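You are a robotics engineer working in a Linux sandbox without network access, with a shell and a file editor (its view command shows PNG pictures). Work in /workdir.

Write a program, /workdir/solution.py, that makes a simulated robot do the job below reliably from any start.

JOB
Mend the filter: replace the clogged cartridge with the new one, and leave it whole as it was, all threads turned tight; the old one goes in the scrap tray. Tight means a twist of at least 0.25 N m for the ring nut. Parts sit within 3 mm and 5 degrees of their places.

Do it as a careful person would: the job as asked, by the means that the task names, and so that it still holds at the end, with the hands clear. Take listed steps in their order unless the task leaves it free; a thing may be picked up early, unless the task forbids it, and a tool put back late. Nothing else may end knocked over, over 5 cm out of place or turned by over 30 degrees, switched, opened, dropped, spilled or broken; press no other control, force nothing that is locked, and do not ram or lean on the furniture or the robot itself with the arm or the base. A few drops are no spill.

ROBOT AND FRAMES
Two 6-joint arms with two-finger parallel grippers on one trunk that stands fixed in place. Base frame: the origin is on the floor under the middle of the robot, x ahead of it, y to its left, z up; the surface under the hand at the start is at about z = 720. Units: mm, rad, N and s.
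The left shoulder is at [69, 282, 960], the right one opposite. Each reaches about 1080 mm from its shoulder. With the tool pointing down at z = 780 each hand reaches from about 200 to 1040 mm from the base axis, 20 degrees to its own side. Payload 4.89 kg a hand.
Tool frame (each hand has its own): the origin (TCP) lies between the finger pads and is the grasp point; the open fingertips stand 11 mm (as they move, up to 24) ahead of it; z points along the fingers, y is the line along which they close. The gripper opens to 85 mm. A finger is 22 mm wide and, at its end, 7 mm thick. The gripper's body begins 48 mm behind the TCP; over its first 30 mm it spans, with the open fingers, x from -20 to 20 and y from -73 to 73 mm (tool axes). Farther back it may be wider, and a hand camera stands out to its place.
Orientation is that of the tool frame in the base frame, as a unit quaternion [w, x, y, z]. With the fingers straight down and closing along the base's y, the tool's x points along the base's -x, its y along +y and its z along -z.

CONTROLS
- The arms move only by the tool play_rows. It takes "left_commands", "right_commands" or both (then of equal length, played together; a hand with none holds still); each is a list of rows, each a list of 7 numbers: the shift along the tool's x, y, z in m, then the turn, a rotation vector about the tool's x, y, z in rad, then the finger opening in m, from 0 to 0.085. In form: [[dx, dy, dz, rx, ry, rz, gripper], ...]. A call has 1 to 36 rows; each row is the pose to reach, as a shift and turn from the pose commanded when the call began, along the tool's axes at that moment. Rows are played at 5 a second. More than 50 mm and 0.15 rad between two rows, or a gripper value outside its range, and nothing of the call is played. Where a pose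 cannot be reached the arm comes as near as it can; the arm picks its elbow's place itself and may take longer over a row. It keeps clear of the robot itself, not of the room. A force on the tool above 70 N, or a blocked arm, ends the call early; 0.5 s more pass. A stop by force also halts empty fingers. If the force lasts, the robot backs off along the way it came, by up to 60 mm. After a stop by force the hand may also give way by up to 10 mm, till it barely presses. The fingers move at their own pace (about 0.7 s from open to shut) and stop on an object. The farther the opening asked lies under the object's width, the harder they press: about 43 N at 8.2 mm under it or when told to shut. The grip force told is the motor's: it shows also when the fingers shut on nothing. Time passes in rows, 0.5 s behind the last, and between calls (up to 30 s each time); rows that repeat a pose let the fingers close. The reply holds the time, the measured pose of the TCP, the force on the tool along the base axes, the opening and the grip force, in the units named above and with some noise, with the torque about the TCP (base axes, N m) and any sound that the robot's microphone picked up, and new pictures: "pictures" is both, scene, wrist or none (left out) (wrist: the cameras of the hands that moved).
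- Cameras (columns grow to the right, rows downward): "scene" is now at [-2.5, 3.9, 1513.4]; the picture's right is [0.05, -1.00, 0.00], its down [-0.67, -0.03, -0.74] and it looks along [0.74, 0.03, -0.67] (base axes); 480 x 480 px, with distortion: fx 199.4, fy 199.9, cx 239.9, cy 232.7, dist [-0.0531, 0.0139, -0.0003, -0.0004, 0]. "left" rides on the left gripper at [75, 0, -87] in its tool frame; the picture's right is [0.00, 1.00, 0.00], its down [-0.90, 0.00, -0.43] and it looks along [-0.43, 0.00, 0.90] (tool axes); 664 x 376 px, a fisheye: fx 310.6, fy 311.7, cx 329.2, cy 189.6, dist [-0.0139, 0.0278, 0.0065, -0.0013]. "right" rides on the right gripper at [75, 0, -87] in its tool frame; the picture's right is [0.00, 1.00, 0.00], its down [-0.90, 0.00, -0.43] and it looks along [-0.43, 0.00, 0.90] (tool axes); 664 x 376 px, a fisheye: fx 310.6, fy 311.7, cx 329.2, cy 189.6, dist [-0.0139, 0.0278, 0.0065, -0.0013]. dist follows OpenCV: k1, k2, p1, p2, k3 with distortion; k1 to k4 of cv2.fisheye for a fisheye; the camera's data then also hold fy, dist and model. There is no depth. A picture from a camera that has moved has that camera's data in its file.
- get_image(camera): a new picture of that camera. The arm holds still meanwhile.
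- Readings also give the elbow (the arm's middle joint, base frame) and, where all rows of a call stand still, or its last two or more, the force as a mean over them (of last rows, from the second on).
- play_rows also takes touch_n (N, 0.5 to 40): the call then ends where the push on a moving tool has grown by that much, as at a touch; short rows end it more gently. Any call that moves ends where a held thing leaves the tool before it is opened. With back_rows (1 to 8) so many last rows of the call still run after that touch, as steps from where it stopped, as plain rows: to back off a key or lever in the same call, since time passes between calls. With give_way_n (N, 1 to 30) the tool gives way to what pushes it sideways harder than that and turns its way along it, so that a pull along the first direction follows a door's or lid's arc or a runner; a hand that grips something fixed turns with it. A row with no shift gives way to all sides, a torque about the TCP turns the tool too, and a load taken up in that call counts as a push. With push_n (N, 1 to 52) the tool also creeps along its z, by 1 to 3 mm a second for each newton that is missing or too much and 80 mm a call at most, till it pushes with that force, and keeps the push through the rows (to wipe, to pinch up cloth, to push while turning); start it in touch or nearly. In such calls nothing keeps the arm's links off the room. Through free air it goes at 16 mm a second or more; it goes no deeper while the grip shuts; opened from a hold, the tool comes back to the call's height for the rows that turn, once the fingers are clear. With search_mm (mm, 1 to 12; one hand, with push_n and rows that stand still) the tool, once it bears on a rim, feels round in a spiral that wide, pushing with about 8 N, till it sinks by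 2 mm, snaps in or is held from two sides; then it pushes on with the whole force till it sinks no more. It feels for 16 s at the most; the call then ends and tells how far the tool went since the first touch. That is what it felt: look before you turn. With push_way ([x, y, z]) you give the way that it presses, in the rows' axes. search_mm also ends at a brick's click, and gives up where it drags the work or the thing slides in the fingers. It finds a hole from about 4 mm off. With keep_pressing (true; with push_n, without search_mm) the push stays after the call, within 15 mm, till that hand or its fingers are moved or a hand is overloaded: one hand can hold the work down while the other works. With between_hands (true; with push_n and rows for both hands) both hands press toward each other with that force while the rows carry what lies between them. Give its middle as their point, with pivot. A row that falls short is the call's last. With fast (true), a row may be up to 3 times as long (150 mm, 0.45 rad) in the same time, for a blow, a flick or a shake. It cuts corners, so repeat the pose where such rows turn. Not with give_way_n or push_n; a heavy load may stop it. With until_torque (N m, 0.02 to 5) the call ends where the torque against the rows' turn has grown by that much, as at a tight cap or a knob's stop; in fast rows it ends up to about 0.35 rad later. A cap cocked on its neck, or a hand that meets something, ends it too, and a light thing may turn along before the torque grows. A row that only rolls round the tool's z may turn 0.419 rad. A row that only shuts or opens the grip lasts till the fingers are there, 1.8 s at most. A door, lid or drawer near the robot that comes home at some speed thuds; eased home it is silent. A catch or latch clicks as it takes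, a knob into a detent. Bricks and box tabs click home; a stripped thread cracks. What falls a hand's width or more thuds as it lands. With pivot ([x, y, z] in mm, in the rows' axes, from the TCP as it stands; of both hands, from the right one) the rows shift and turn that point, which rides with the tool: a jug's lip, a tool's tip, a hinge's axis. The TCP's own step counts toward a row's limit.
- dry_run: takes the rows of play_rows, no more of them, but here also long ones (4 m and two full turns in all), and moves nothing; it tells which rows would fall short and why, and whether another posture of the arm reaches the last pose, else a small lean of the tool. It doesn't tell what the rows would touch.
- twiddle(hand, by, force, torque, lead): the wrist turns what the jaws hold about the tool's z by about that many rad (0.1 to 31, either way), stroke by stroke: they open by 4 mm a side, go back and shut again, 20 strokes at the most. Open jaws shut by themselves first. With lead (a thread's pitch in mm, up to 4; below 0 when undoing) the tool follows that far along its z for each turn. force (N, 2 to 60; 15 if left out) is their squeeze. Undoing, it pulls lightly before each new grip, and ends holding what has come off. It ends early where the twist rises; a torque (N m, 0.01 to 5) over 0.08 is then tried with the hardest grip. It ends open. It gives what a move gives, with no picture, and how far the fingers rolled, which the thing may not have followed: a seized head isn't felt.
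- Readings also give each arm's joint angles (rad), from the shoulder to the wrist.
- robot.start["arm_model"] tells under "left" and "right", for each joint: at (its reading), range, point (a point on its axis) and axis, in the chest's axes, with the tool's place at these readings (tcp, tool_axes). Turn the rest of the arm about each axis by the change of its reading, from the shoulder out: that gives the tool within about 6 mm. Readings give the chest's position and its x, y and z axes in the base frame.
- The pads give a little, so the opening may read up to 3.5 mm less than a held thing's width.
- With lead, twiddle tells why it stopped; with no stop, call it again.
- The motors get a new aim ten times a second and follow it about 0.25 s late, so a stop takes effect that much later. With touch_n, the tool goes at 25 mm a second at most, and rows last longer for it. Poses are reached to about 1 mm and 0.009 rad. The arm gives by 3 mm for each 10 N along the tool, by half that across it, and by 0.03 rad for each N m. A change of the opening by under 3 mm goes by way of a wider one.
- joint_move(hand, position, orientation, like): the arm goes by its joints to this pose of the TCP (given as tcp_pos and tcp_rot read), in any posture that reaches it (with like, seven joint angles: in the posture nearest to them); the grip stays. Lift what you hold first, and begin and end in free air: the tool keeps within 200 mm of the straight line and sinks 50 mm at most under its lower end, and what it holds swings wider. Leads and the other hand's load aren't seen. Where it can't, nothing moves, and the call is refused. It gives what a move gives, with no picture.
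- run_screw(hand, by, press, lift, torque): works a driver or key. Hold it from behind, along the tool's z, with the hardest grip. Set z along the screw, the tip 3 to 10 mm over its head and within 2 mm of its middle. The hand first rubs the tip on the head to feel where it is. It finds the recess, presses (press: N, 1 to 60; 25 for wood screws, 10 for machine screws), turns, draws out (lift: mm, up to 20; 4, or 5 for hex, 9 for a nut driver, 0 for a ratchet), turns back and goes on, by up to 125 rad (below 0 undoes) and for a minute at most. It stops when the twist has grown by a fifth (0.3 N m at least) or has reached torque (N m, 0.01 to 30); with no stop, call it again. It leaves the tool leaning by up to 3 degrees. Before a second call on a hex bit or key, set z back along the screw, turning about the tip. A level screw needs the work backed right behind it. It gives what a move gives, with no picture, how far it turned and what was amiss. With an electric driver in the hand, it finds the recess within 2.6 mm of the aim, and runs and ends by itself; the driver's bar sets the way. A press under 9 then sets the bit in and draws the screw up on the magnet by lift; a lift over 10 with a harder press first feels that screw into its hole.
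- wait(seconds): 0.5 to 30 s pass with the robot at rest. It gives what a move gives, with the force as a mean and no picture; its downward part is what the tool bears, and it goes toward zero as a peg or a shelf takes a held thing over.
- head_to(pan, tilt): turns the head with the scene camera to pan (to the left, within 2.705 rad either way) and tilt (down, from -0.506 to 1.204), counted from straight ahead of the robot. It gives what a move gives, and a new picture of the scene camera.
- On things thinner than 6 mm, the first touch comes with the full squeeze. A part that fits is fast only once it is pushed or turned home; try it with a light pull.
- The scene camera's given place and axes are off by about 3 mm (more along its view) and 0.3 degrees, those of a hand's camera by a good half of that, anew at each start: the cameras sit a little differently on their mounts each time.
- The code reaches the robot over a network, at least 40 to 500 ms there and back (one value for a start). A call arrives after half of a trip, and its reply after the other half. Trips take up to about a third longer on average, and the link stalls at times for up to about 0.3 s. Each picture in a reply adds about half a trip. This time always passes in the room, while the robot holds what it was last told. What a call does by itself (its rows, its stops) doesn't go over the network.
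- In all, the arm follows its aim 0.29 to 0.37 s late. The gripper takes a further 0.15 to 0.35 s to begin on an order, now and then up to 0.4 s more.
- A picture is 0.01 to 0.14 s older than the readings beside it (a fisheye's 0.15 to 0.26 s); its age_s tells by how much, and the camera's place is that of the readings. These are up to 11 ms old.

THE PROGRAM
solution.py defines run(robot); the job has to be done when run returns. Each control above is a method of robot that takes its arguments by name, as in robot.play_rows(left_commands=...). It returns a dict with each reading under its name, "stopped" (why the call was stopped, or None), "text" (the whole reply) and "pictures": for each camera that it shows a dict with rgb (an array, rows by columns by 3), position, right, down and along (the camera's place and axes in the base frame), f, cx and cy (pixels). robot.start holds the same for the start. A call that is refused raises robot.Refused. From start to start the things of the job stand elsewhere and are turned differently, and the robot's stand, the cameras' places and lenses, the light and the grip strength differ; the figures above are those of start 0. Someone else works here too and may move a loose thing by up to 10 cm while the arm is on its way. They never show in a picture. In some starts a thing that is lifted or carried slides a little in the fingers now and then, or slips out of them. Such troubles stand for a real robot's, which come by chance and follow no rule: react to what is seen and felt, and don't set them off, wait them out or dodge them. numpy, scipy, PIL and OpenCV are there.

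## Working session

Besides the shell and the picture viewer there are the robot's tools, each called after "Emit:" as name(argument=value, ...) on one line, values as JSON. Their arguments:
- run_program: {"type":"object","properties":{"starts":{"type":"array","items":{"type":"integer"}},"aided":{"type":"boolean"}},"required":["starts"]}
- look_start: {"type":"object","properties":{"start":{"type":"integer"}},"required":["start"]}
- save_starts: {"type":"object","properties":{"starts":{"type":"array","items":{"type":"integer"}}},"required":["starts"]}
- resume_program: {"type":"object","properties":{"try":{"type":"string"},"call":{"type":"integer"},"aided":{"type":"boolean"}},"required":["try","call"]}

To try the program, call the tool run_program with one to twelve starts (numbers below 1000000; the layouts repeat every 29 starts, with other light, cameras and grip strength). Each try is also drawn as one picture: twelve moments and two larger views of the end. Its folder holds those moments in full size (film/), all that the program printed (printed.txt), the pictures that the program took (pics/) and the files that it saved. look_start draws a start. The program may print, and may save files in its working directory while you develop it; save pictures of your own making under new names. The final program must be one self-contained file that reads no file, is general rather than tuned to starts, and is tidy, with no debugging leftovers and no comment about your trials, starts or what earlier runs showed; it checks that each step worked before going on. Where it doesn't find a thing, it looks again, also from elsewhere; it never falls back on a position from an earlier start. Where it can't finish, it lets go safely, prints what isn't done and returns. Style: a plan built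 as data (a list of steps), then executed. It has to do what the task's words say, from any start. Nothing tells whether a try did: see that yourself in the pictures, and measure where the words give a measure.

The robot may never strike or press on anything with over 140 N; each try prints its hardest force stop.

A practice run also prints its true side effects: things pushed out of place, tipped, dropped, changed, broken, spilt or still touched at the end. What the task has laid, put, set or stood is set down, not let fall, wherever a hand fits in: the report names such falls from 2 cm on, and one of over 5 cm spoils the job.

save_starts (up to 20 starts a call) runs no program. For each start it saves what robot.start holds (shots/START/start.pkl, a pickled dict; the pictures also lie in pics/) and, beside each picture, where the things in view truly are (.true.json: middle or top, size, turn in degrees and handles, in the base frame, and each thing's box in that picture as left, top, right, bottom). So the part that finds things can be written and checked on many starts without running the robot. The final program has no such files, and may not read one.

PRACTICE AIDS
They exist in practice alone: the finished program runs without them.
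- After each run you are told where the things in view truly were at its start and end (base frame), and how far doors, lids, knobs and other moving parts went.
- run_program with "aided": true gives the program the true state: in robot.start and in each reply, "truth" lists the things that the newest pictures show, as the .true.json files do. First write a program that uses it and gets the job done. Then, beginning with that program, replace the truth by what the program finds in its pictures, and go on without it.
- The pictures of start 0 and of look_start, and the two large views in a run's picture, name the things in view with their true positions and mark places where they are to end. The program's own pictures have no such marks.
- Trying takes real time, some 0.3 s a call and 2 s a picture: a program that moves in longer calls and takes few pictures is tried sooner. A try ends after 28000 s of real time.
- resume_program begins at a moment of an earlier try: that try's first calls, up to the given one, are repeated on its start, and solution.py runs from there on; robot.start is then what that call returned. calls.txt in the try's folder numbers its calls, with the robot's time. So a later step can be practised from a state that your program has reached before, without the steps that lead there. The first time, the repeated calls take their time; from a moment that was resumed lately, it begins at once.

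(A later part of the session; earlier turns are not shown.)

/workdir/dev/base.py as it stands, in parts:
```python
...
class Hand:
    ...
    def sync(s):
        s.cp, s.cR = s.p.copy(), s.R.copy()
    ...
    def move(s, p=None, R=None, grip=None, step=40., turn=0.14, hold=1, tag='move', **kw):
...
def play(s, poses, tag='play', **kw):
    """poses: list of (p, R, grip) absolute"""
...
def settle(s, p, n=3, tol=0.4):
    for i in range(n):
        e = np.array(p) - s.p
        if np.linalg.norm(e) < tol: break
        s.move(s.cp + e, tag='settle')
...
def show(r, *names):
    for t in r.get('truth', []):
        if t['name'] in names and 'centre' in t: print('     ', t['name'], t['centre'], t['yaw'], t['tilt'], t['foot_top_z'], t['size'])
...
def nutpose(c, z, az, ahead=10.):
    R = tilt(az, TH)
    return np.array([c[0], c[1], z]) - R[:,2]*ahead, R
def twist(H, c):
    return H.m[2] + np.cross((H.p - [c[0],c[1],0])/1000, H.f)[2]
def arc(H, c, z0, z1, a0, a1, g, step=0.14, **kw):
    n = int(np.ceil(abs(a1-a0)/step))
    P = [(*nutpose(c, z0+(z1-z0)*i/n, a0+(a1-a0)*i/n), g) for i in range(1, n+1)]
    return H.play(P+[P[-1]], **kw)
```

Emit:
resume_program(try="008_start2", call=138, aided=true)

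```text
start 2: the program ran to its end; ended at 552 s after 78 calls; force stops 0; side effects: filter ring is still touched; picture: runs/009_start2/film.png
truly, at the start (base frame, mm): filter dome middle [632.0, 35.0, 812.0], turned -90.0 degrees; new cartridge middle [563.0, 387.0, 754.0], turned 131.0 degrees; ring nut middle [632.0, 35.0, 769.0], turned -90.0 degrees; scrap tray top [557.0, -245.0, 724.0], turned -90.0 degrees; scrap tray middle [557.0, -245.0, 735.0], turned -90.0 degrees; cartridge rack middle [567.0, 305.0, 732.0], turned -90.0 degrees; filter leaflet middle [838.0, 154.0, 853.0], turned -86.0 degrees; brass stem middle [532.0, -450.0, 759.0], turned -90.0 degrees; air coupling middle [582.0, -450.0, 757.0], turned -90.0 degrees; brass stem middle [482.0, -450.0, 759.0], turned -90.0 degrees; brass stem middle [432.0, -450.0, 759.0], turned -90.0 degrees; exhaust silencer middle [582.0, -500.0, 758.0], turned -90.0 degrees
truly, at the end (base frame, mm): filter dome middle [632.0, 35.0, 812.0], turned -89.0 degrees; new cartridge middle [632.0, 35.0, 801.0], turned 132.0 degrees; ring nut middle [632.0, 35.0, 769.0], turned 1.0 degrees; clogged cartridge middle [558.0, -245.0, 758.0], turned -90.0 degrees; filter leaflet middle [838.0, 154.0, 853.0], turned -86.0 degrees; cartridge rack middle [567.0, 305.0, 732.0], turned -90.0 degrees; scrap tray middle [557.0, -245.0, 735.0], turned -90.0 degrees; yellow lead plug middle [494.0, 569.0, 727.0], turned -146.0 degrees; black hose plug middle [444.0, 569.0, 727.0], turned -146.0 degrees; blue hose plug middle [394.0, 569.0, 727.0], turned -146.0 degrees
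4  25.7 781.5] z=[ 0.233  0.756 -0.612] yaw=1.267 F=[0.  0.4 0.1] M=[-0.03  0.02  0.  ] open=70.4 gf=0.1 q6=-0.794 stop=None
[533.0] right grip: p=[629.4  26.3 781.5] z=[ 0.231  0.756 -0.612] yaw=1.265 F=[-2.8  2.1  0.3] M=[ 0.   -0.02  0.01] open=55.3 gf=23.7 q6=-0.794 stop=None
[536.7] right do: p=[623.3  37.6 780.8] z=[ 0.753 -0.226 -0.618] yaw=-0.311 F=[-2.4  9.6  0.3] M=[0.3  0.01 0.12] open=55.3 gf=24.2 q6=0.789 stop=None
   twist 0.043
[539.4] right open: p=[623.2  37.7 780.8] z=[ 0.753 -0.225 -0.618] yaw=-0.315 F=[ 0.7  0.1 -0.3] M=[-0.01  0.01  0.  ] open=70.4 gf=0.1 q6=0.792 stop=None
      ring nut [632.0, 35.0, 770.0] 82.0 0 [761.0, 780.0] [56.0, 56.0, 19.0]
[543.3] right back: p=[630.4  25.7 780. ] z=[ 0.239  0.753 -0.613] yaw=1.262 F=[-0.1  0.5 -0.9] M=[-0.01  0.01 -0.05] open=70.4 gf=0.1 q6=-0.787 stop=None
[545.6] right grip: p=[629.2  26.2 780.1] z=[ 0.235  0.755 -0.612] yaw=1.259 F=[-3.2  1.7 -0.2] M=[-0.04  0.03  0.  ] open=55.3 gf=24.2 q6=-0.789 stop=None
[549.1] right do: p=[626.1  36.1 779.6] z=[ 0.774 -0.14  -0.617] yaw=-0.196 F=[4.9 0.  0.4] M=[ 0.02  0.07 -0.49] open=54.9 gf=23.6 q6=0.646 stop=stopped in row 13 (right hand): the torque grew by the amount asked; the commanded pose is now the measured one
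   twist -0.495
time: 549.1
left_tcp_pos: [562.5, 378.1, 1002.3]
left_tcp_rot: [-0.001, 0.001, 1.0, 0.003]
left_force: [-1.0, 0.5, -0.5]
left_moment: [-0.03, -0.01, 0.0]
left_opening: 44.8
left_grip_force: 0.1
left_joint angles: [-0.182, 0.049, 0.0, 1.888, 1.936, 1.578, -0.183]
left_elbow: [83.4, 419.8, 1383.0]
right_tcp_pos: [626.1, 36.1, 779.6]
right_tcp_rot: [0.436, 0.085, 0.895, -0.037]
right_force: [4.9, 0.0, 0.4]
right_moment: [0.02, 0.07, -0.49]
right_opening: 54.9
right_grip_force: 23.6
right_joint angles: [0.695, 0.937, 0.0, 1.714, 3.337, 2.218, 0.646]
right_elbow: [318.7, -192.9, 1210.8]
right joints allow a turn about the tool's z of: [2.443, -3.665]
chest position: [-0.1, 0.4, 959.9]
chest axes: [[1.0, 0.0001, 0.0], [-0.0001, 1.0, -0.0003], [0.0, 0.0003, 1.0]]
head pan, tilt: [0.065, 0.881]
stopped in row 13 (right hand): the torque grew by the amount asked; the commanded pose is now the measured one
[551.2] right move: p=[626.1  36.1 779.6] z=[ 0.777 -0.133 -0.616] yaw=-0.187 F=[4.8 2.4 1.3] M=[ 0.06 -0.05 -0.18] open=54.9 gf=23.2 q6=0.635 stop=None
   twist -0.199
      filter dome [632.0, 35.0, 812.0] -89.0 0 [770.0, 854.0] [45.0, 45.0, 84.0]
      ring nut [632.0, 35.0, 769.0] 1.0 0 [760.0, 779.0] [56.0, 56.0, 19.0]
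```

```bash
cd /workdir; cat > dev/pr.sh <<'E'
sed 's/z=\[[^]]*\]//; s/q6=[^ ]*//; s/stop=None//; s/\[[0-9]*.0, [0-9]*.0, [0-9]*.0\]$//' $1/printed.txt | cut -c1-${2:-190}
E
chmod +x dev/pr.sh; dev/pr.sh runs/009_start2 | grep -v 'back\|^left'
```

```text
[340.4] right move: p=[501.1 -83.6 900.1]  yaw=-0.004 F=[ 1.4 -0.2  0.2] M=[ 0.03  0.03 -0.04] open=70.6 gf=0.1  
[342.1] right move: p=[498.2 -84.  820.4]  yaw=-0.004 F=[0.7 0.6 0.3] M=[ 0.03 -0.02 -0.01] open=70.6 gf=0.1  
[344.1] right move: p=[500.1 -83.8 780.1]  yaw=-0.004 F=[ 0.5 -0.1  0.4] M=[-0.01 -0.01 -0.01] open=70.6 gf=0.1  
[345.6] right settle: p=[500.8 -80.3 778.9]  yaw=-0.004 F=[ 1.5  0.3 -0.3] M=[0.02 0.03 0.02] open=70.6 gf=0.1  
[347.0] right settle: p=[499.7 -80.5 780.3]  yaw=-0.004 F=[ 0.2 -0.7 -0.2] M=[-0.03 -0.01  0.04] open=70.6 gf=0.0  
[349.5] right move: p=[499.7 -80.6 780.2]  yaw=-0.004 F=[-0.5 -1.   0.9] M=[0.02 0.04 0.  ] open=40.2 gf=31.3  
      filter dome [500.0, -80.0, 762.0] -90.0 0 [720.0, 804.0] 
      ring nut [501.0, -81.0, 729.0] 2.0 0 [720.0, 739.0] 
[351.8] right move: p=[501.4 -82.8 929. ]  yaw=-0.004 F=[ 0.6 -0.2 -2.3] M=[ 0.03 -0.01  0.03] open=40.2 gf=31.2  
      filter dome [501.0, -83.0, 911.0] -90.0 0 [869.0, 953.0] 
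      ring nut [502.0, -83.0, 868.0] 2.0 0 [859.0, 878.0] 
[354.4] right move: p=[631.1  31.3 930. ]  yaw=-0.004 F=[-0.7  0.3 -1.6] M=[ 0.01  0.01 -0.04] open=40.2 gf=31.3  
[356.0] right move: p=[633.5  32.7 911.5]  yaw=-0.004 F=[ 1.  -0.8 -1.6] M=[-0.01 -0.01 -0.01] open=40.2 gf=31.6  
[357.6] right settle: p=[631.3  35.4 912.2]  yaw=-0.004 F=[-0.9 -0.1 -2.3] M=[ 0.01 -0.01  0.  ] open=40.2 gf=31.2  
[359.0] right settle: p=[632.3  34.5 912.3]  yaw=-0.004 F=[ 0.2 -0.1 -1. ] M=[-0.05 -0.02 -0.04] open=40.2 gf=31.0  
[361.9] right move: p=[632.8  32.4 848.6]  yaw=-0.004 F=[ 0.   0.3 -1.6] M=[ 0.    0.02 -0.01] open=40.2 gf=31.4  
[363.4] right settle: p=[632.5  34.  850.3]  yaw=-0.004 F=[-0.4 -0.4 -1.3] M=[ 0.02 -0.01  0.  ] open=40.2 gf=31.1  
[364.9] right settle: p=[631.5  35.9 849.6]  yaw=-0.004 F=[ 1.   0.2 -2.5] M=[ 0.   -0.03  0.01] open=40.2 gf=31.0  
[366.8] right move: p=[631.4  35.9 848.1]  yaw=-0.004 F=[-0.4  0.1 -2.3] M=[ 0.03  0.   -0.02] open=40.2 gf=31.5  
      filter dome [632.0, 36.0, 830.0] -90.0 0 [788.0, 872.0] 
      ring nut [633.0, 36.0, 787.0] 2.0 0 [778.0, 797.0] 
[368.9] right move: p=[631.6  36.  845.4]  yaw=-0.004 F=[-0.1 -0.6 -2.4] M=[-0.01 -0.03 -0.01] open=40.2 gf=30.9  
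      filter dome [632.0, 36.0, 827.0] -90.0 0 [785.0, 869.0] 
      ring nut [633.0, 36.0, 785.0] 2.0 0 [775.0, 794.0] 
[371.0] right move: p=[631.6  36.1 842.4]  yaw=-0.004 F=[ 0.5  0.2 -3.1] M=[0.   0.01 0.  ] open=40.2 gf=31.4  
      filter dome [632.0, 36.0, 825.0] -90.0 0 [782.0, 867.0] 
      ring nut [633.0, 36.0, 782.0] 2.0 0 [772.0, 792.0] 
[373.1] right move: p=[631.6  36.  840.2]  yaw=-0.004 F=[ 0.3  0.1 -2. ] M=[0.   0.   0.02] open=40.2 gf=31.2  
      filter dome [632.0, 36.0, 822.0] -90.0 0 [780.0, 864.0] 
      ring nut [633.0, 36.0, 780.0] 2.0 0 [770.0, 789.0] 
[375.1] right move: p=[632.6  36.7 838.6]  yaw=-0.004 F=[ 1.6 -1.5 -1.6] M=[-0.07 -0.1   0.01] open=40.2 gf=31.3  
      filter dome [632.0, 37.0, 820.0] -89.0 4 [777.0, 864.0] 
      ring nut [629.0, 36.0, 779.0] 0.0 1 [769.0, 789.0] 
[377.2] right move: p=[632.6  36.9 838.5]  yaw=-0.004 F=[-0.5 -0.2  4.2] M=[-0.09 -0.09  0.  ] open=40.2 gf=31.2  
      filter dome [632.0, 37.0, 820.0] -89.0 4 [777.0, 864.0] 
      ring nut [630.0, 36.0, 779.0] 0.0 1 [769.0, 790.0] 
[379.3] right move: p=[632.6  36.7 838.5]  yaw=-0.004 F=[-1.6  0.9  6.3] M=[-0.01 -0.07 -0.01] open=40.2 gf=31.4  
      filter dome [632.0, 37.0, 820.0] -89.0 4 [777.0, 864.0] 
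      ring nut [630.0, 36.0, 779.0] 0.0 1 [769.0, 790.0] 
[381.5] right move: p=[631.1  36.6 837.8]  yaw=-0.004 F=[-3.2  1.4 11. ] M=[-0.07  0.01 -0.03] open=40.2 gf=31.0  
      filter dome [631.0, 37.0, 820.0] -89.0 2 [777.0, 862.0] 
      ring nut [630.0, 36.0, 778.0] 0.0 2 [768.0, 789.0] 
[383.5] right move: p=[631.5  34.9 830.1]  yaw=-0.004 F=[ 2.2 -1.3  1.4] M=[-0.01 -0.05  0.05] open=40.2 gf=31.1  
      filter dome [631.0, 35.0, 812.0] -89.0 0 [770.0, 854.0] 
      ring nut [632.0, 35.0, 777.0] 10.0 0 [768.0, 787.0] 
[385.7] right move: p=[631.6  34.9 830.1]  yaw=-0.004 F=[ 0.5 -1.1  6.1] M=[0.02 0.09 0.  ] open=40.2 gf=31.6  
      filter dome [631.0, 35.0, 812.0] -89.0 0 [770.0, 854.0] 
      ring nut [632.0, 35.0, 777.0] 10.0 0 [768.0, 787.0] 
[387.7] right move: p=[631.7  35.2 830. ]  yaw=-0.004 F=[-0.9 -5.3 12.9] M=[-0.07  0.07  0.01] open=40.2 gf=31.2  
      filter dome [632.0, 35.0, 812.0] -89.0 0 [770.0, 854.0] 
      ring nut [632.0, 35.0, 777.0] 10.0 0 [768.0, 787.0] 
[391.1] right move: p=[631.7  35.1 830. ]  yaw=-0.004 F=[-0.5  0.3  0.1] M=[-0.02  0.02  0.01] open=72.6 gf=0.1  
      filter dome [632.0, 35.0, 812.0] -89.0 0 [770.0, 854.0] 
      ring nut [632.0, 35.0, 777.0] 10.0 0 [768.0, 787.0] 
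[393.0] right move: p=[633.4  31.9 898. ]  yaw=-0.004 F=[ 0.5 -0.5 -0.4] M=[-0.01  0.01  0.  ] open=72.6 gf=0.0  
[396.4] right move: p=[609.9 -43.8 902.9]  yaw=1.266 F=[ 0.3  0.8 -0.1] M=[-0.03 -0.02 -0.01] open=72.6 gf=0.0  
[398.3] right move: p=[623.8  -5.4 813.3]  yaw=1.261 F=[ 0.2 -0.6  0. ] M=[-0.04  0.    0.01] open=72.6 gf=0.1  
[400.6] right move: p=[630.9  24.4 787.8]  yaw=1.261 F=[0.2 0.4 1.4] M=[-0.01  0.01  0.02] open=72.6 gf=0.1  
[402.1] right settle: p=[629.7  27.5 787. ]  yaw=1.261 F=[-0.7  0.2  0.6] M=[-0.02  0.02  0.02] open=72.6 gf=0.0  
[404.4] right grip: p=[629.7  27.4 787.1]  yaw=1.267 F=[-0.3 -0.1  0.1] M=[ 0.02 -0.03  0.02] open=55.7 gf=26.7  
[408.1] right do: p=[624.3  37.4 786.4]  yaw=-0.303 F=[-2.8  5.4 -0.8] M=[-0.12  0.11  0.05] open=55.7 gf=27.4  
   twist 0.015
[410.6] right open: p=[624.3  37.5 786.4]  yaw=-0.303 F=[ 0.2 -1.2  0.3] M=[-0.02 -0.02  0.01] open=69.9 gf=0.1  
      ring nut [632.0, 35.0, 776.0] -80.0 0 [767.0, 786.0] 
[416.9] right grip: p=[629.2  26.2 785.5]  yaw=1.263 F=[-2.8  2.2  0.3] M=[-0.02 -0.03  0.  ] open=56.1 gf=27.2  
[420.5] right do: p=[623.   37.6 785. ]  yaw=-0.297 F=[-3.8  9.7 -0.3] M=[-0.15  0.    0.12] open=56.1 gf=27.7  
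   twist 0.043
[423.2] right open: p=[622.9  37.7 785. ]  yaw=-0.298 F=[0.6 0.8 0.1] M=[-0.01  0.    0.03] open=69.8 gf=0.0  
      ring nut [632.0, 35.0, 776.0] -171.0 0 [766.0, 785.0] 
[429.6] right grip: p=[629.2  25.8 786.2]  yaw=1.264 F=[-5.5  2.2  0.7] M=[-0.04 -0.03  0.03] open=56.1 gf=28.0  
[433.4] right do: p=[623.   37.8 785.7]  yaw=-0.308 F=[-8.9  4.6  0.5] M=[0.16 0.07 0.06] open=56.1 gf=27.4  
   twist 0.044
[436.2] right open: p=[623.   37.9 785.8]  yaw=-0.311 F=[-0.3 -0.2 -1.8] M=[-0.01 -0.02  0.  ] open=70.1 gf=0.1  
      ring nut [632.0, 35.0, 775.0] 97.0 0 [766.0, 785.0] 
[442.5] right grip: p=[629.2  24.9 785.6]  yaw=1.266 F=[-3.9  1.4 -0.6] M=[-0.06 -0.02  0.02] open=56.0 gf=27.2  
[446.2] right do: p=[622.5  37.8 785.2]  yaw=-0.305 F=[-7.5  5.7  0.6] M=[-0.1   0.    0.07] open=56.0 gf=27.9  
   twist 0.037
[448.9] right open: p=[622.4  37.9 785.3]  yaw=-0.300 F=[-0.1 -0.4 -0.1] M=[ 0.03 -0.02 -0.02] open=70.3 gf=0.1  
      ring nut [632.0, 35.0, 774.0] 5.0 0 [765.0, 784.0] 
[455.0] right grip: p=[629.1  25.6 784. ]  yaw=1.266 F=[-5.6  0.6  0.3] M=[-0.04 -0.02  0.11] open=56.1 gf=27.3  
[458.7] right do: p=[622.6  37.8 783.5]  yaw=-0.305 F=[-5.1  3.3  3.8] M=[-0.03  0.04  0.06] open=56.1 gf=27.0  
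   twist 0.043
[461.4] right open: p=[622.6  37.8 783.6]  yaw=-0.305 F=[-0.1  0.5  0.1] M=[ 0.01  0.01 -0.02] open=69.7 gf=0.1  
      ring nut [632.0, 35.0, 774.0] -88.0 0 [764.0, 783.0] 
[467.8] right grip: p=[629.   25.4 783.8]  yaw=1.264 F=[-3.7 -0.3 -0.3] M=[0.03 0.   0.  ] open=56.1 gf=26.9  
[471.5] right do: p=[622.7  37.9 783.4]  yaw=-0.301 F=[-7.6  5.1  0.7] M=[-0.02  0.05  0.09] open=56.1 gf=27.4  
   twist 0.065
[474.2] right open: p=[622.6  37.9 783.4]  yaw=-0.304 F=[0.7 0.3 0.3] M=[-0.01  0.01 -0.01] open=69.8 gf=0.2  
      ring nut [632.0, 35.0, 773.0] -179.0 0 [764.0, 783.0] 
[480.5] right grip: p=[629.3  26.2 783.5]  yaw=1.262 F=[-3.1  1.9  0. ] M=[-0.01  0.05  0.02] open=55.8 gf=27.1  
[484.2] right do: p=[623.3  37.8 782.9]  yaw=-0.305 F=[-5.6  5.   3.4] M=[0.19 0.02 0.1 ] open=55.8 gf=27.6  
   twist 0.072
[487.1] right open: p=[623.3  37.9 782.9]  yaw=-0.305 F=[-0.6  0.6  0.4] M=[0.01 0.   0.03] open=69.7 gf=0.1  
      ring nut [632.0, 35.0, 773.0] 89.0 0 [763.0, 782.0] 
[493.5] right grip: p=[629.2  26.  783.3]  yaw=1.257 F=[-3.3  1.7  2.2] M=[0.19 0.05 0.1 ] open=55.1 gf=24.1  
[497.2] right do: p=[623.4  37.8 782.5]  yaw=-0.311 F=[-5.1  2.6  1.5] M=[-0.01  0.05  0.07] open=55.1 gf=24.3  
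   twist 0.062
[499.9] right open: p=[623.4  37.9 782.5]  yaw=-0.314 F=[ 0.7 -0.5  0.4] M=[-0.02 -0.03  0.  ] open=70.3 gf=0.0  
      ring nut [632.0, 35.0, 772.0] -4.0 0 [762.0, 781.0] 
[506.6] right grip: p=[629.2  26.4 782.3]  yaw=1.267 F=[-3.5  2.6  0.8] M=[-0.02 -0.04  0.07] open=55.3 gf=21.2  
[510.3] right do: p=[623.6  37.6 781.6]  yaw=-0.311 F=[-1.7  5.8  1.4] M=[0.24 0.02 0.03] open=55.0 gf=20.3  
   twist -0.014
[513.0] right open: p=[623.6  37.6 781.6]  yaw=-0.312 F=[ 0.2 -0.2  0.4] M=[ 0.   -0.02 -0.02] open=70.4 gf=0.0  
      ring nut [632.0, 35.0, 771.0] -96.0 0 [762.0, 781.0] 
[520.0] right grip: p=[629.1  25.8 781.5]  yaw=1.267 F=[-2.6  1.4 -1. ] M=[0.05 0.03 0.02] open=54.7 gf=20.6  
[523.7] right do: p=[623.   37.6 780.7]  yaw=-0.315 F=[-4.4  5.7  3.5] M=[ 0.24 -0.05  0.02] open=55.1 gf=20.7  
   twist -0.02
[526.6] right open: p=[623.   37.6 780.7]  yaw=-0.317 F=[ 0.1 -0.7  0.5] M=[ 0.02 -0.02  0.06] open=70.4 gf=0.0  
      ring nut [632.0, 35.0, 771.0] 173.0 0 [761.0, 780.0] 
[533.0] right grip: p=[629.4  26.3 781.5]  yaw=1.265 F=[-2.8  2.1  0.3] M=[ 0.   -0.02  0.01] open=55.3 gf=23.7  
[536.7] right do: p=[623.3  37.6 780.8]  yaw=-0.311 F=[-2.4  9.6  0.3] M=[0.3  0.01 0.12] open=55.3 gf=24.2  
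   twist 0.043
[539.4] right open: p=[623.2  37.7 780.8]  yaw=-0.315 F=[ 0.7  0.1 -0.3] M=[-0.01  0.01  0.  ] open=70.4 gf=0.1  
      ring nut [632.0, 35.0, 770.0] 82.0 0 [761.0, 780.0] 
[545.6] right grip: p=[629.2  26.2 780.1]  yaw=1.259 F=[-3.2  1.7 -0.2] M=[-0.04  0.03  0.  ] open=55.3 gf=24.2  
[549.1] right do: p=[626.1  36.1 779.6]  yaw=-0.196 F=[4.9 0.  0.4] M=[ 0.02  0.07 -0.49] open=54.9 gf=23.6  stop=stopped in row 13 (right hand): the torque grew by the amount asked; the com
   twist -0.495
time: 549.1
right_tcp_pos: [626.1, 36.1, 779.6]
right_tcp_rot: [0.436, 0.085, 0.895, -0.037]
right_force: [4.9, 0.0, 0.4]
right_moment: [0.02, 0.07, -0.49]
right_opening: 54.9
right_grip_force: 23.6
right_joint angles: [0.695, 0.937, 0.0, 1.714, 3.337, 2.218, 0.646]
right_elbow: [318.7, -192.9, 1210.8]
right joints allow a turn about the tool's z of: [2.443, -3.665]
chest position: [-0.1, 0.4, 959.9]
chest axes: [[1.0, 0.0001, 0.0], [-0.0001, 1.0, -0.0003], [0.0, 0.0003, 1.0]]
head pan, tilt: [0.065, 0.881]
stopped in row 13 (right hand): the torque grew by the amount asked; the commanded pose is now the measured one
[551.2] right move: p=[626.1  36.1 779.6]  yaw=-0.187 F=[4.8 2.4 1.3] M=[ 0.06 -0.05 -0.18] open=54.9 gf=23.2  
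   twist -0.199
      filter dome [632.0, 35.0, 812.0] -89.0 0 [770.0, 854.0] 
      ring nut [632.0, 35.0, 769.0] 1.0 0 [760.0, 779.0] 
```

```bash
cd /workdir; tail -5 runs/009_start2/calls.txt; cat > dev/e8.py <<'E'
ALL=('ring nut','filter dome')
def run(robot):
    H = Hand(robot,'right')
    c = np.array([632.,35]); z=773.
    H.move(grip=70,hold=0)
    arc(H,c,z,z,-0.19,0.8,70); p,R=nutpose(c,z,0.8); H.settle(p,n=1)
    a=0.8
    H.move(grip=46,hold=0,tag='grip'); H.sync()
    arc(H,c,z,z,a,a+0.4,46); a+=0.4
    print('twist',round(twist(H,c),3))
    r=arc(H,c,z,z,a,a-0.8,46,step=0.03,until_torque=0.15); a=np.arctan2(H.R[1,2],H.R[0,2])
    print('twist',round(twist(H,c),3))
    for k in range(22):
        P=(*nutpose(c,z,a-0.025),46); a-=0.025
        r=H.play([P,P,P],pictures='wrist' if k%3==0 else 'none')
        print('twist',round(twist(H,c),3)); 
        if k%3==0: show(r,'ring nut')
    H.move(grip=70,hold=0,pictures='wrist')
    H.sync();H.move(grip=46,hold=0,tag='grip');a=np.arctan2(H.R[1,2],H.R[0,2])
    for k in range(14):
        P=(*nutpose(c,z,a+0.02),46); a+=0.02
        r=H.play([P,P,P]); print('twist',round(twist(H,c),3)); 
E
cat dev/base.py dev/e8.py > solution.py
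```

```text
212 539.4 s play_rows
213 543.3 s play_rows
214 545.6 s play_rows
215 549.1 s play_rows
216 551.2 s play_rows
```

Emit:
resume_program(try="009_start2", call=216, aided=true)

```text
start 2: the program crashed; ended at 551 s after 2 calls; force stops 0; side effects: none; picture: runs/010_start2/film.png
truly, at the start (base frame, mm): filter dome middle [632.0, 35.0, 812.0], turned -90.0 degrees; new cartridge middle [563.0, 387.0, 754.0], turned 131.0 degrees; ring nut middle [632.0, 35.0, 769.0], turned -90.0 degrees; scrap tray top [557.0, -245.0, 724.0], turned -90.0 degrees; scrap tray middle [557.0, -245.0, 735.0], turned -90.0 degrees; cartridge rack middle [567.0, 305.0, 732.0], turned -90.0 degrees; filter leaflet middle [838.0, 154.0, 853.0], turned -86.0 degrees; brass stem middle [532.0, -450.0, 759.0], turned -90.0 degrees; air coupling middle [582.0, -450.0, 757.0], turned -90.0 degrees; brass stem middle [482.0, -450.0, 759.0], turned -90.0 degrees; brass stem middle [432.0, -450.0, 759.0], turned -90.0 degrees; exhaust silencer middle [582.0, -500.0, 758.0], turned -90.0 degrees
truly, at the end (base frame, mm): filter dome middle [632.0, 35.0, 812.0], turned -90.0 degrees; new cartridge middle [632.0, 35.0, 801.0], turned 132.0 degrees; ring nut middle [632.0, 35.0, 769.0], turned -8.0 degrees; clogged cartridge middle [558.0, -245.0, 758.0], turned -90.0 degrees; scrap tray top [557.0, -245.0, 724.0], turned -90.0 degrees; filter leaflet middle [838.0, 154.0, 853.0], turned -86.0 degrees; cartridge rack middle [567.0, 305.0, 732.0], turned -90.0 degrees; scrap tray middle [557.0, -245.0, 735.0], turned -90.0 degrees; yellow lead plug middle [494.0, 569.0, 727.0], turned -146.0 degrees; black hose plug middle [444.0, 569.0,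 727.0], turned -146.0 degrees; blue hose plug middle [394.0, 569.0, 727.0], turned -146.0 degrees
[550.7] right move: p=[624.4  36.8 779.7] z=[ 0.764 -0.191 -0.616] yaw=-0.256 F=[ 0.6 -0.5  0.2] M=[-0.03  0.01 -0.02] open=71.0 gf=0.1 q6=0.726 stop=None
Traceback (most recent call last):
  File "solution.py", line 99, in run
    arc(H,c,z,z,-0.19,0.8,70); p,R=nutpose(c,z,0.8); H.settle(p,n=1)
    ~~~^^^^^^^^^^^^^^^^^^^^^^
  File "solution.py", line 93, in arc
    return H.play(P+[P[-1]], **kw)
           ~~~~~~^^^^^^^^^^^^^^^^^
  File "solution.py", line 66, in play
    r = s.take(s.robot.play_rows(**{s.side+'_commands': rows}, **kw))
               ~~~~~~~~~~~~~~~~~^^^^^^^^^^^^^^^^^^^^^^^^^^^^^^^^^^^^
Refused: row 1 steps farther than a row can; nothing moved
```

```bash
cd /workdir; dev/pr.sh runs/010_start2 | paste -sd'\n' | sed ':a;N;$!ba;s/\ntwist/ twist/g'
```

```text
[550.7] right move: p=[624.4  36.8 779.7]  yaw=-0.256 F=[ 0.6 -0.5  0.2] M=[-0.03  0.01 -0.02] open=71.0 gf=0.1  
Traceback (most recent call last):
  File "solution.py", line 99, in run
    arc(H,c,z,z,-0.19,0.8,70); p,R=nutpose(c,z,0.8); H.settle(p,n=1)
    ~~~^^^^^^^^^^^^^^^^^^^^^^
  File "solution.py", line 93, in arc
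    return H.play(P+[P[-1]], **kw)
           ~~~~~~^^^^^^^^^^^^^^^^^
  File "solution.py", line 66, in play
    r = s.take(s.robot.play_rows(**{s.side+'_commands': rows}, **kw))
               ~~~~~~~~~~~~~~~~~^^^^^^^^^^^^^^^^^^^^^^^^^^^^^^^^^^^^
Refused: row 1 steps farther than a row can; nothing moved
```

```bash
cd /workdir; sed -i 's/arc(H,c,z,z,-0.19,0.8,70)/H.sync(); arc(H,c,z,z,np.arctan2(H.R[1,2],H.R[0,2]),0.8,70,step=0.12)/; s/arc(H,c,z,z,a,a+0.4,46)/arc(H,c,z,z,a,a+0.4,46,step=0.1)/' dev/e8.py; cat dev/base.py dev/e8.py > solution.py
```

```text
(no output)
```

Emit:
resume_program(try="009_start2", call=216, aided=true)

```text
start 2: the program ran to its end; ended at 630 s after 44 calls; force stops 0; side effects: filter ring is still touched; picture: runs/011_start2/film.png
truly, at the start (base frame, mm): filter dome middle [632.0, 35.0, 812.0], turned -90.0 degrees; new cartridge middle [563.0, 387.0, 754.0], turned 131.0 degrees; ring nut middle [632.0, 35.0, 769.0], turned -90.0 degrees; scrap tray top [557.0, -245.0, 724.0], turned -90.0 degrees; scrap tray middle [557.0, -245.0, 735.0], turned -90.0 degrees; cartridge rack middle [567.0, 305.0, 732.0], turned -90.0 degrees; filter leaflet middle [838.0, 154.0, 853.0], turned -86.0 degrees; brass stem middle [532.0, -450.0, 759.0], turned -90.0 degrees; air coupling middle [582.0, -450.0, 757.0], turned -90.0 degrees; brass stem middle [482.0, -450.0, 759.0], turned -90.0 degrees; brass stem middle [432.0, -450.0, 759.0], turned -90.0 degrees; exhaust silencer middle [582.0, -500.0, 758.0], turned -90.0 degrees
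truly, at the end (base frame, mm): filter dome middle [632.0, 35.0, 812.0], turned -90.0 degrees; ring nut middle [632.0, 35.0, 769.0], turned -4.0 degrees; clogged cartridge middle [558.0, -245.0, 758.0], turned -90.0 degrees; filter leaflet middle [838.0, 154.0, 853.0], turned -86.0 degrees; cartridge rack middle [567.0, 305.0, 732.0], turned -90.0 degrees; scrap tray middle [557.0, -245.0, 735.0], turned -90.0 degrees; yellow lead plug middle [494.0, 569.0, 727.0], turned -146.0 degrees; black hose plug middle [444.0, 569.0, 727.0], turned -146.0 degrees; blue hose plug middle [394.0, 569.0, 727.0], turned -146.0 degrees
59 stop=None
[606.2] right grip: p=[623.8  32.4 779.1] z=[ 0.754  0.23  -0.615] yaw=0.302 F=[-0.2 -0.4  0. ] M=[-0.25 -0.1  -0.82] open=55.1 gf=34.0 q6=0.162 stop=None
[607.9] right play: p=[624.   32.4 778.9] z=[ 0.752  0.232 -0.617] yaw=0.302 F=[-5.2  1.8 -0.6] M=[-0.47 -0.26 -0.65] open=55.1 gf=34.1 q6=0.159 stop=None
twist -0.678
[609.5] right play: p=[624.3  32.3 778.8] z=[ 0.748  0.249 -0.615] yaw=0.315 F=[ 0.8  0.6 -0.4] M=[0.6  0.29 0.5 ] open=55.1 gf=34.6 q6=0.147 stop=None
twist 0.498
[611.2] right play: p=[624.6  32.2 778.7] z=[ 0.743  0.264 -0.615] yaw=0.331 F=[ 0.6 -0.6 -0.3] M=[-0.27 -0.02 -1.11] open=55.1 gf=35.1 q6=0.131 stop=None
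twist -1.104
[612.8] right play: p=[624.7  32.  778.6] z=[ 0.736  0.278 -0.617] yaw=0.352 F=[0.  0.2 0.3] M=[0.51 0.23 0.62] open=55.1 gf=34.8 q6=0.112 stop=None
twist 0.619
[614.5] right play: p=[624.8  31.9 778.6] z=[ 0.73   0.294 -0.618] yaw=0.376 F=[0.4 2.6 1.6] M=[ 0.11  0.1  -0.53] open=55.1 gf=34.3 q6=0.094 stop=None
twist -0.547
[616.3] right play: p=[624.8  31.7 778.6] z=[ 0.721  0.312 -0.619] yaw=0.396 F=[-2.2  0.2 -1.1] M=[ 0.35  0.44 -0.2 ] open=55.1 gf=34.4 q6=0.075 stop=None
twist -0.209
[618.0] right play: p=[625.   31.6 778.6] z=[ 0.713  0.325 -0.621] yaw=0.421 F=[-2.6  1.1  0.7] M=[-0.4  -0.28 -0.65] open=55.1 gf=34.7 q6=0.056 stop=None
twist -0.667
[619.8] right play: p=[625.1  31.5 778.5] z=[ 0.709  0.341 -0.618] yaw=0.442 F=[-4.5 -0.4  0.5] M=[0.49 0.33 0.42] open=55.1 gf=34.4 q6=0.038 stop=None
twist 0.407
[621.4] right play: p=[625.2  31.4 778.6] z=[ 0.701  0.349 -0.622] yaw=0.458 F=[-4.1  2.3  0. ] M=[-0.2  -0.37 -0.38] open=55.1 gf=34.7 q6=0.023 stop=None
twist -0.41
[623.1] right play: p=[625.3  31.2 778.6] z=[ 0.694  0.365 -0.62 ] yaw=0.481 F=[-2.6  3.1 -0.2] M=[-0.21  0.16 -0.27] open=55.1 gf=34.4 q6=0.005 stop=None
twist -0.301
[624.8] right play: p=[625.4  31.1 778.6] z=[ 0.686  0.382 -0.619] yaw=0.504 F=[-1.5  4.   0.6] M=[ 0.   -0.31 -0.28] open=55.1 gf=34.8 q6=-0.014 stop=None
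twist -0.312
[626.5] right play: p=[625.2  31.2 778.6] z=[ 0.678  0.395 -0.62 ] yaw=0.525 F=[-0.7  3.3  0.1] M=[ 0.02 -0.31 -0.24] open=55.1 gf=34.7 q6=-0.033 stop=None
twist -0.265
[628.2] right play: p=[625.3  31.1 778.6] z=[ 0.67   0.413 -0.616] yaw=0.548 F=[-1.8  3.4  0.3] M=[-0.04 -0.35 -0.13] open=55.1 gf=34.7 q6=-0.052 stop=None
twist -0.16
[629.9] right play: p=[625.4  31.  778.6] z=[ 0.662  0.426 -0.616] yaw=0.566 F=[-1.7 -0.2  0.4] M=[0.02 0.01 0.02] open=55.1 gf=34.8 q6=-0.068 stop=None
twist 0.015
```

```bash
cd /workdir; dev/pr.sh runs/011_start2 | sed ':a;N;$!ba;s/\ntwist/ twist/g'
```

```text
[550.7] right move: p=[624.4  36.8 779.7]  yaw=-0.256 F=[ 0.6 -0.5  0.2] M=[-0.03  0.01 -0.02] open=71.0 gf=0.1  
[553.8] right play: p=[627.   29.2 779.7]  yaw=0.796 F=[-0.7 -0.5  0.1] M=[ 0.01 -0.03 -0.01] open=71.0 gf=0.1  
[555.2] right settle: p=[626.8  30.5 778.3]  yaw=0.799 F=[ 0.5 -0.2 -0.1] M=[0. 0. 0.] open=71.0 gf=0.0  
[556.9] right grip: p=[627.   30.  778.4]  yaw=0.796 F=[ 1.4 -0.9  1.4] M=[ 0.15 -0.03  0.07] open=55.5 gf=30.5  
[559.3] right play: p=[629.4  28.5 778.6]  yaw=1.206 F=[ 5.6  4.9 -0.5] M=[-0.21 -0.06 -0.1 ] open=55.5 gf=29.9   twist -0.076
[563.0] right play: p=[627.3  29.7 778.6]  yaw=0.841 F=[ 0.7 -0.3  1.2] M=[ 0.02  0.06 -0.26] open=55.5 gf=29.8  stop=stopped in row 14 (right hand): the torque grew by the amount asked; the twist -0.255
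[564.6] right play: p=[627.3  29.7 778.6]  yaw=0.835 F=[ 3.3  2.6 -2. ] M=[-0.12  0.24  0.24] open=55.5 gf=30.7   twist 0.245
      ring nut [632.0, 35.0, 769.0] -6.0 0 [760.0, 779.0] 
[566.5] right play: p=[627.1  29.8 778.6]  yaw=0.811 F=[ 2.7  2.7 -1.6] M=[-0.16  0.22  0.34] open=55.5 gf=30.2   twist 0.341
[568.3] right play: p=[627.   30.  778.6]  yaw=0.796 F=[ 4.3  1.6 -1.8] M=[-0.14 -0.34  0.27] open=55.5 gf=30.0   twist 0.284
[569.9] right play: p=[626.9  30.1 778.6]  yaw=0.767 F=[ 7.9  2.1 -1. ] M=[0.02 0.2  0.38] open=55.5 gf=30.8   twist 0.408
      ring nut [632.0, 35.0, 769.0] -10.0 0 [760.0, 779.0] 
[571.8] right play: p=[626.6  30.1 778.4]  yaw=0.743 F=[ 7.2  2.3 -2.7] M=[-0.21 -0.39  0.14] open=55.5 gf=30.7   twist 0.163
[573.5] right play: p=[626.5  30.2 778.4]  yaw=0.715 F=[ 5.9 -0.2  0. ] M=[-0.26 -0.19  0.07] open=55.5 gf=30.0   twist 0.099
[575.2] right play: p=[626.4  30.3 778.4]  yaw=0.699 F=[ 7.9 -2.9 -0.7] M=[-0.05 -0.2   0.47] open=55.5 gf=30.0   twist 0.523
      ring nut [632.0, 35.0, 769.0] -14.0 0 [760.0, 779.0] 
[577.0] right play: p=[626.3  30.4 778.4]  yaw=0.674 F=[ 7.  -1.3 -0.8] M=[0.28 0.05 0.92] open=55.5 gf=30.6   twist 0.96
[578.7] right play: p=[626.2  30.5 778.5]  yaw=0.658 F=[ 3.8 -0.2  0.4] M=[0.14 0.   1.07] open=55.5 gf=30.5   twist 1.088
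[580.4] right play: p=[625.9  30.8 778.6]  yaw=0.631 F=[ 4.5 -2.9  0.4] M=[-0.14 -0.06  0.85] open=55.5 gf=31.3   twist 0.887
      ring nut [632.0, 35.0, 769.0] -17.0 0 [760.0, 779.0] 
[582.4] right play: p=[626.   31.  778.7]  yaw=0.606 F=[ 1.4 -2.6 -1.4] M=[0.09 0.08 1.  ] open=55.8 gf=31.4   twist 1.021
[584.1] right play: p=[626.1  31.3 778.7]  yaw=0.579 F=[2.3 1.5 0. ] M=[0.09 0.07 1.08] open=55.8 gf=31.2   twist 1.08
[585.8] right play: p=[625.7  31.3 778.8]  yaw=0.557 F=[ 3.1 -1.2  0.6] M=[-0.21 -0.08  0.87] open=55.8 gf=32.1   twist 0.889
      ring nut [632.0, 35.0, 769.0] -18.0 0 [760.0, 779.0] 
[587.7] right play: p=[624.8  31.  778.6]  yaw=0.524 F=[ 3.6  0.  -0.4] M=[0.29 0.21 1.11] open=56.1 gf=32.8   twist 1.124
[589.3] right play: p=[624.5  31.  778.5]  yaw=0.504 F=[-0.9  3.1  1.5] M=[-0.29 -0.02  0.8 ] open=56.1 gf=32.2   twist 0.773
[591.0] right play: p=[624.3  31.1 778.5]  yaw=0.483 F=[ 2.1 -0.9  0.6] M=[0.06 0.   0.95] open=56.1 gf=32.6   twist 0.965
      ring nut [632.0, 35.0, 769.0] -18.0 0 [760.0, 779.0] 
[592.9] right play: p=[624.7  31.5 778.6]  yaw=0.457 F=[ 0.8  3.3 -3.1] M=[-0.3  -0.1   0.81] open=56.1 gf=32.6   twist 0.789
[594.6] right play: p=[625.   32.  778.6]  yaw=0.424 F=[-0.2 -1.  -4.1] M=[-0.06 -0.07  0.7 ] open=56.1 gf=31.7   twist 0.706
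[596.2] right play: p=[625.   32.2 778.6]  yaw=0.397 F=[ 2.3 -1.4 -4.6] M=[0.01 0.04 0.71] open=56.1 gf=31.8   twist 0.726
      ring nut [632.0, 35.0, 769.0] -19.0 0 [760.0, 779.0] 
[598.1] right play: p=[625.1  32.4 778.7]  yaw=0.372 F=[ 3.  -2.1 -5.2] M=[-0.03  0.    0.64] open=55.6 gf=30.6   twist 0.662
[599.8] right play: p=[625.3  32.7 779.1]  yaw=0.341 F=[ 3.7 -2.8 -4.8] M=[0.06 0.01 0.6 ] open=55.6 gf=30.7   twist 0.627
[601.5] right play: p=[625.2  32.8 779.2]  yaw=0.320 F=[ 2.7 -0.9 -1. ] M=[-0.02 -0.01  0.59] open=55.0 gf=30.5   twist 0.602
      ring nut [632.0, 35.0, 769.0] -19.0 0 [760.0, 779.0] 
[603.6] right move: p=[623.8  32.7 779.1]  yaw=0.305 F=[-0.5  0.  -0.5] M=[ 0.   -0.02 -0.01] open=70.5 gf=0.1  
[606.2] right grip: p=[623.8  32.4 779.1]  yaw=0.302 F=[-0.2 -0.4  0. ] M=[-0.25 -0.1  -0.82] open=55.1 gf=34.0  
[607.9] right play: p=[624.   32.4 778.9]  yaw=0.302 F=[-5.2  1.8 -0.6] M=[-0.47 -0.26 -0.65] open=55.1 gf=34.1   twist -0.678
[609.5] right play: p=[624.3  32.3 778.8]  yaw=0.315 F=[ 0.8  0.6 -0.4] M=[0.6  0.29 0.5 ] open=55.1 gf=34.6   twist 0.498
[611.2] right play: p=[624.6  32.2 778.7]  yaw=0.331 F=[ 0.6 -0.6 -0.3] M=[-0.27 -0.02 -1.11] open=55.1 gf=35.1   twist -1.104
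[612.8] right play: p=[624.7  32.  778.6]  yaw=0.352 F=[0.  0.2 0.3] M=[0.51 0.23 0.62] open=55.1 gf=34.8   twist 0.619
[614.5] right play: p=[624.8  31.9 778.6]  yaw=0.376 F=[0.4 2.6 1.6] M=[ 0.11  0.1  -0.53] open=55.1 gf=34.3   twist -0.547
[616.3] right play: p=[624.8  31.7 778.6]  yaw=0.396 F=[-2.2  0.2 -1.1] M=[ 0.35  0.44 -0.2 ] open=55.1 gf=34.4   twist -0.209
[618.0] right play: p=[625.   31.6 778.6]  yaw=0.421 F=[-2.6  1.1  0.7] M=[-0.4  -0.28 -0.65] open=55.1 gf=34.7   twist -0.667
[619.8] right play: p=[625.1  31.5 778.5]  yaw=0.442 F=[-4.5 -0.4  0.5] M=[0.49 0.33 0.42] open=55.1 gf=34.4   twist 0.407
[621.4] right play: p=[625.2  31.4 778.6]  yaw=0.458 F=[-4.1  2.3  0. ] M=[-0.2  -0.37 -0.38] open=55.1 gf=34.7   twist -0.41
[623.1] right play: p=[625.3  31.2 778.6]  yaw=0.481 F=[-2.6  3.1 -0.2] M=[-0.21  0.16 -0.27] open=55.1 gf=34.4   twist -0.301
[624.8] right play: p=[625.4  31.1 778.6]  yaw=0.504 F=[-1.5  4.   0.6] M=[ 0.   -0.31 -0.28] open=55.1 gf=34.8   twist -0.312
[626.5] right play: p=[625.2  31.2 778.6]  yaw=0.525 F=[-0.7  3.3  0.1] M=[ 0.02 -0.31 -0.24] open=55.1 gf=34.7   twist -0.265
[628.2] right play: p=[625.3  31.1 778.6]  yaw=0.548 F=[-1.8  3.4  0.3] M=[-0.04 -0.35 -0.13] open=55.1 gf=34.7   twist -0.16
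[629.9] right play: p=[625.4  31.  778.6]  yaw=0.566 F=[-1.7 -0.2  0.4] M=[0.02 0.01 0.02] open=55.1 gf=34.8   twist 0.015
```

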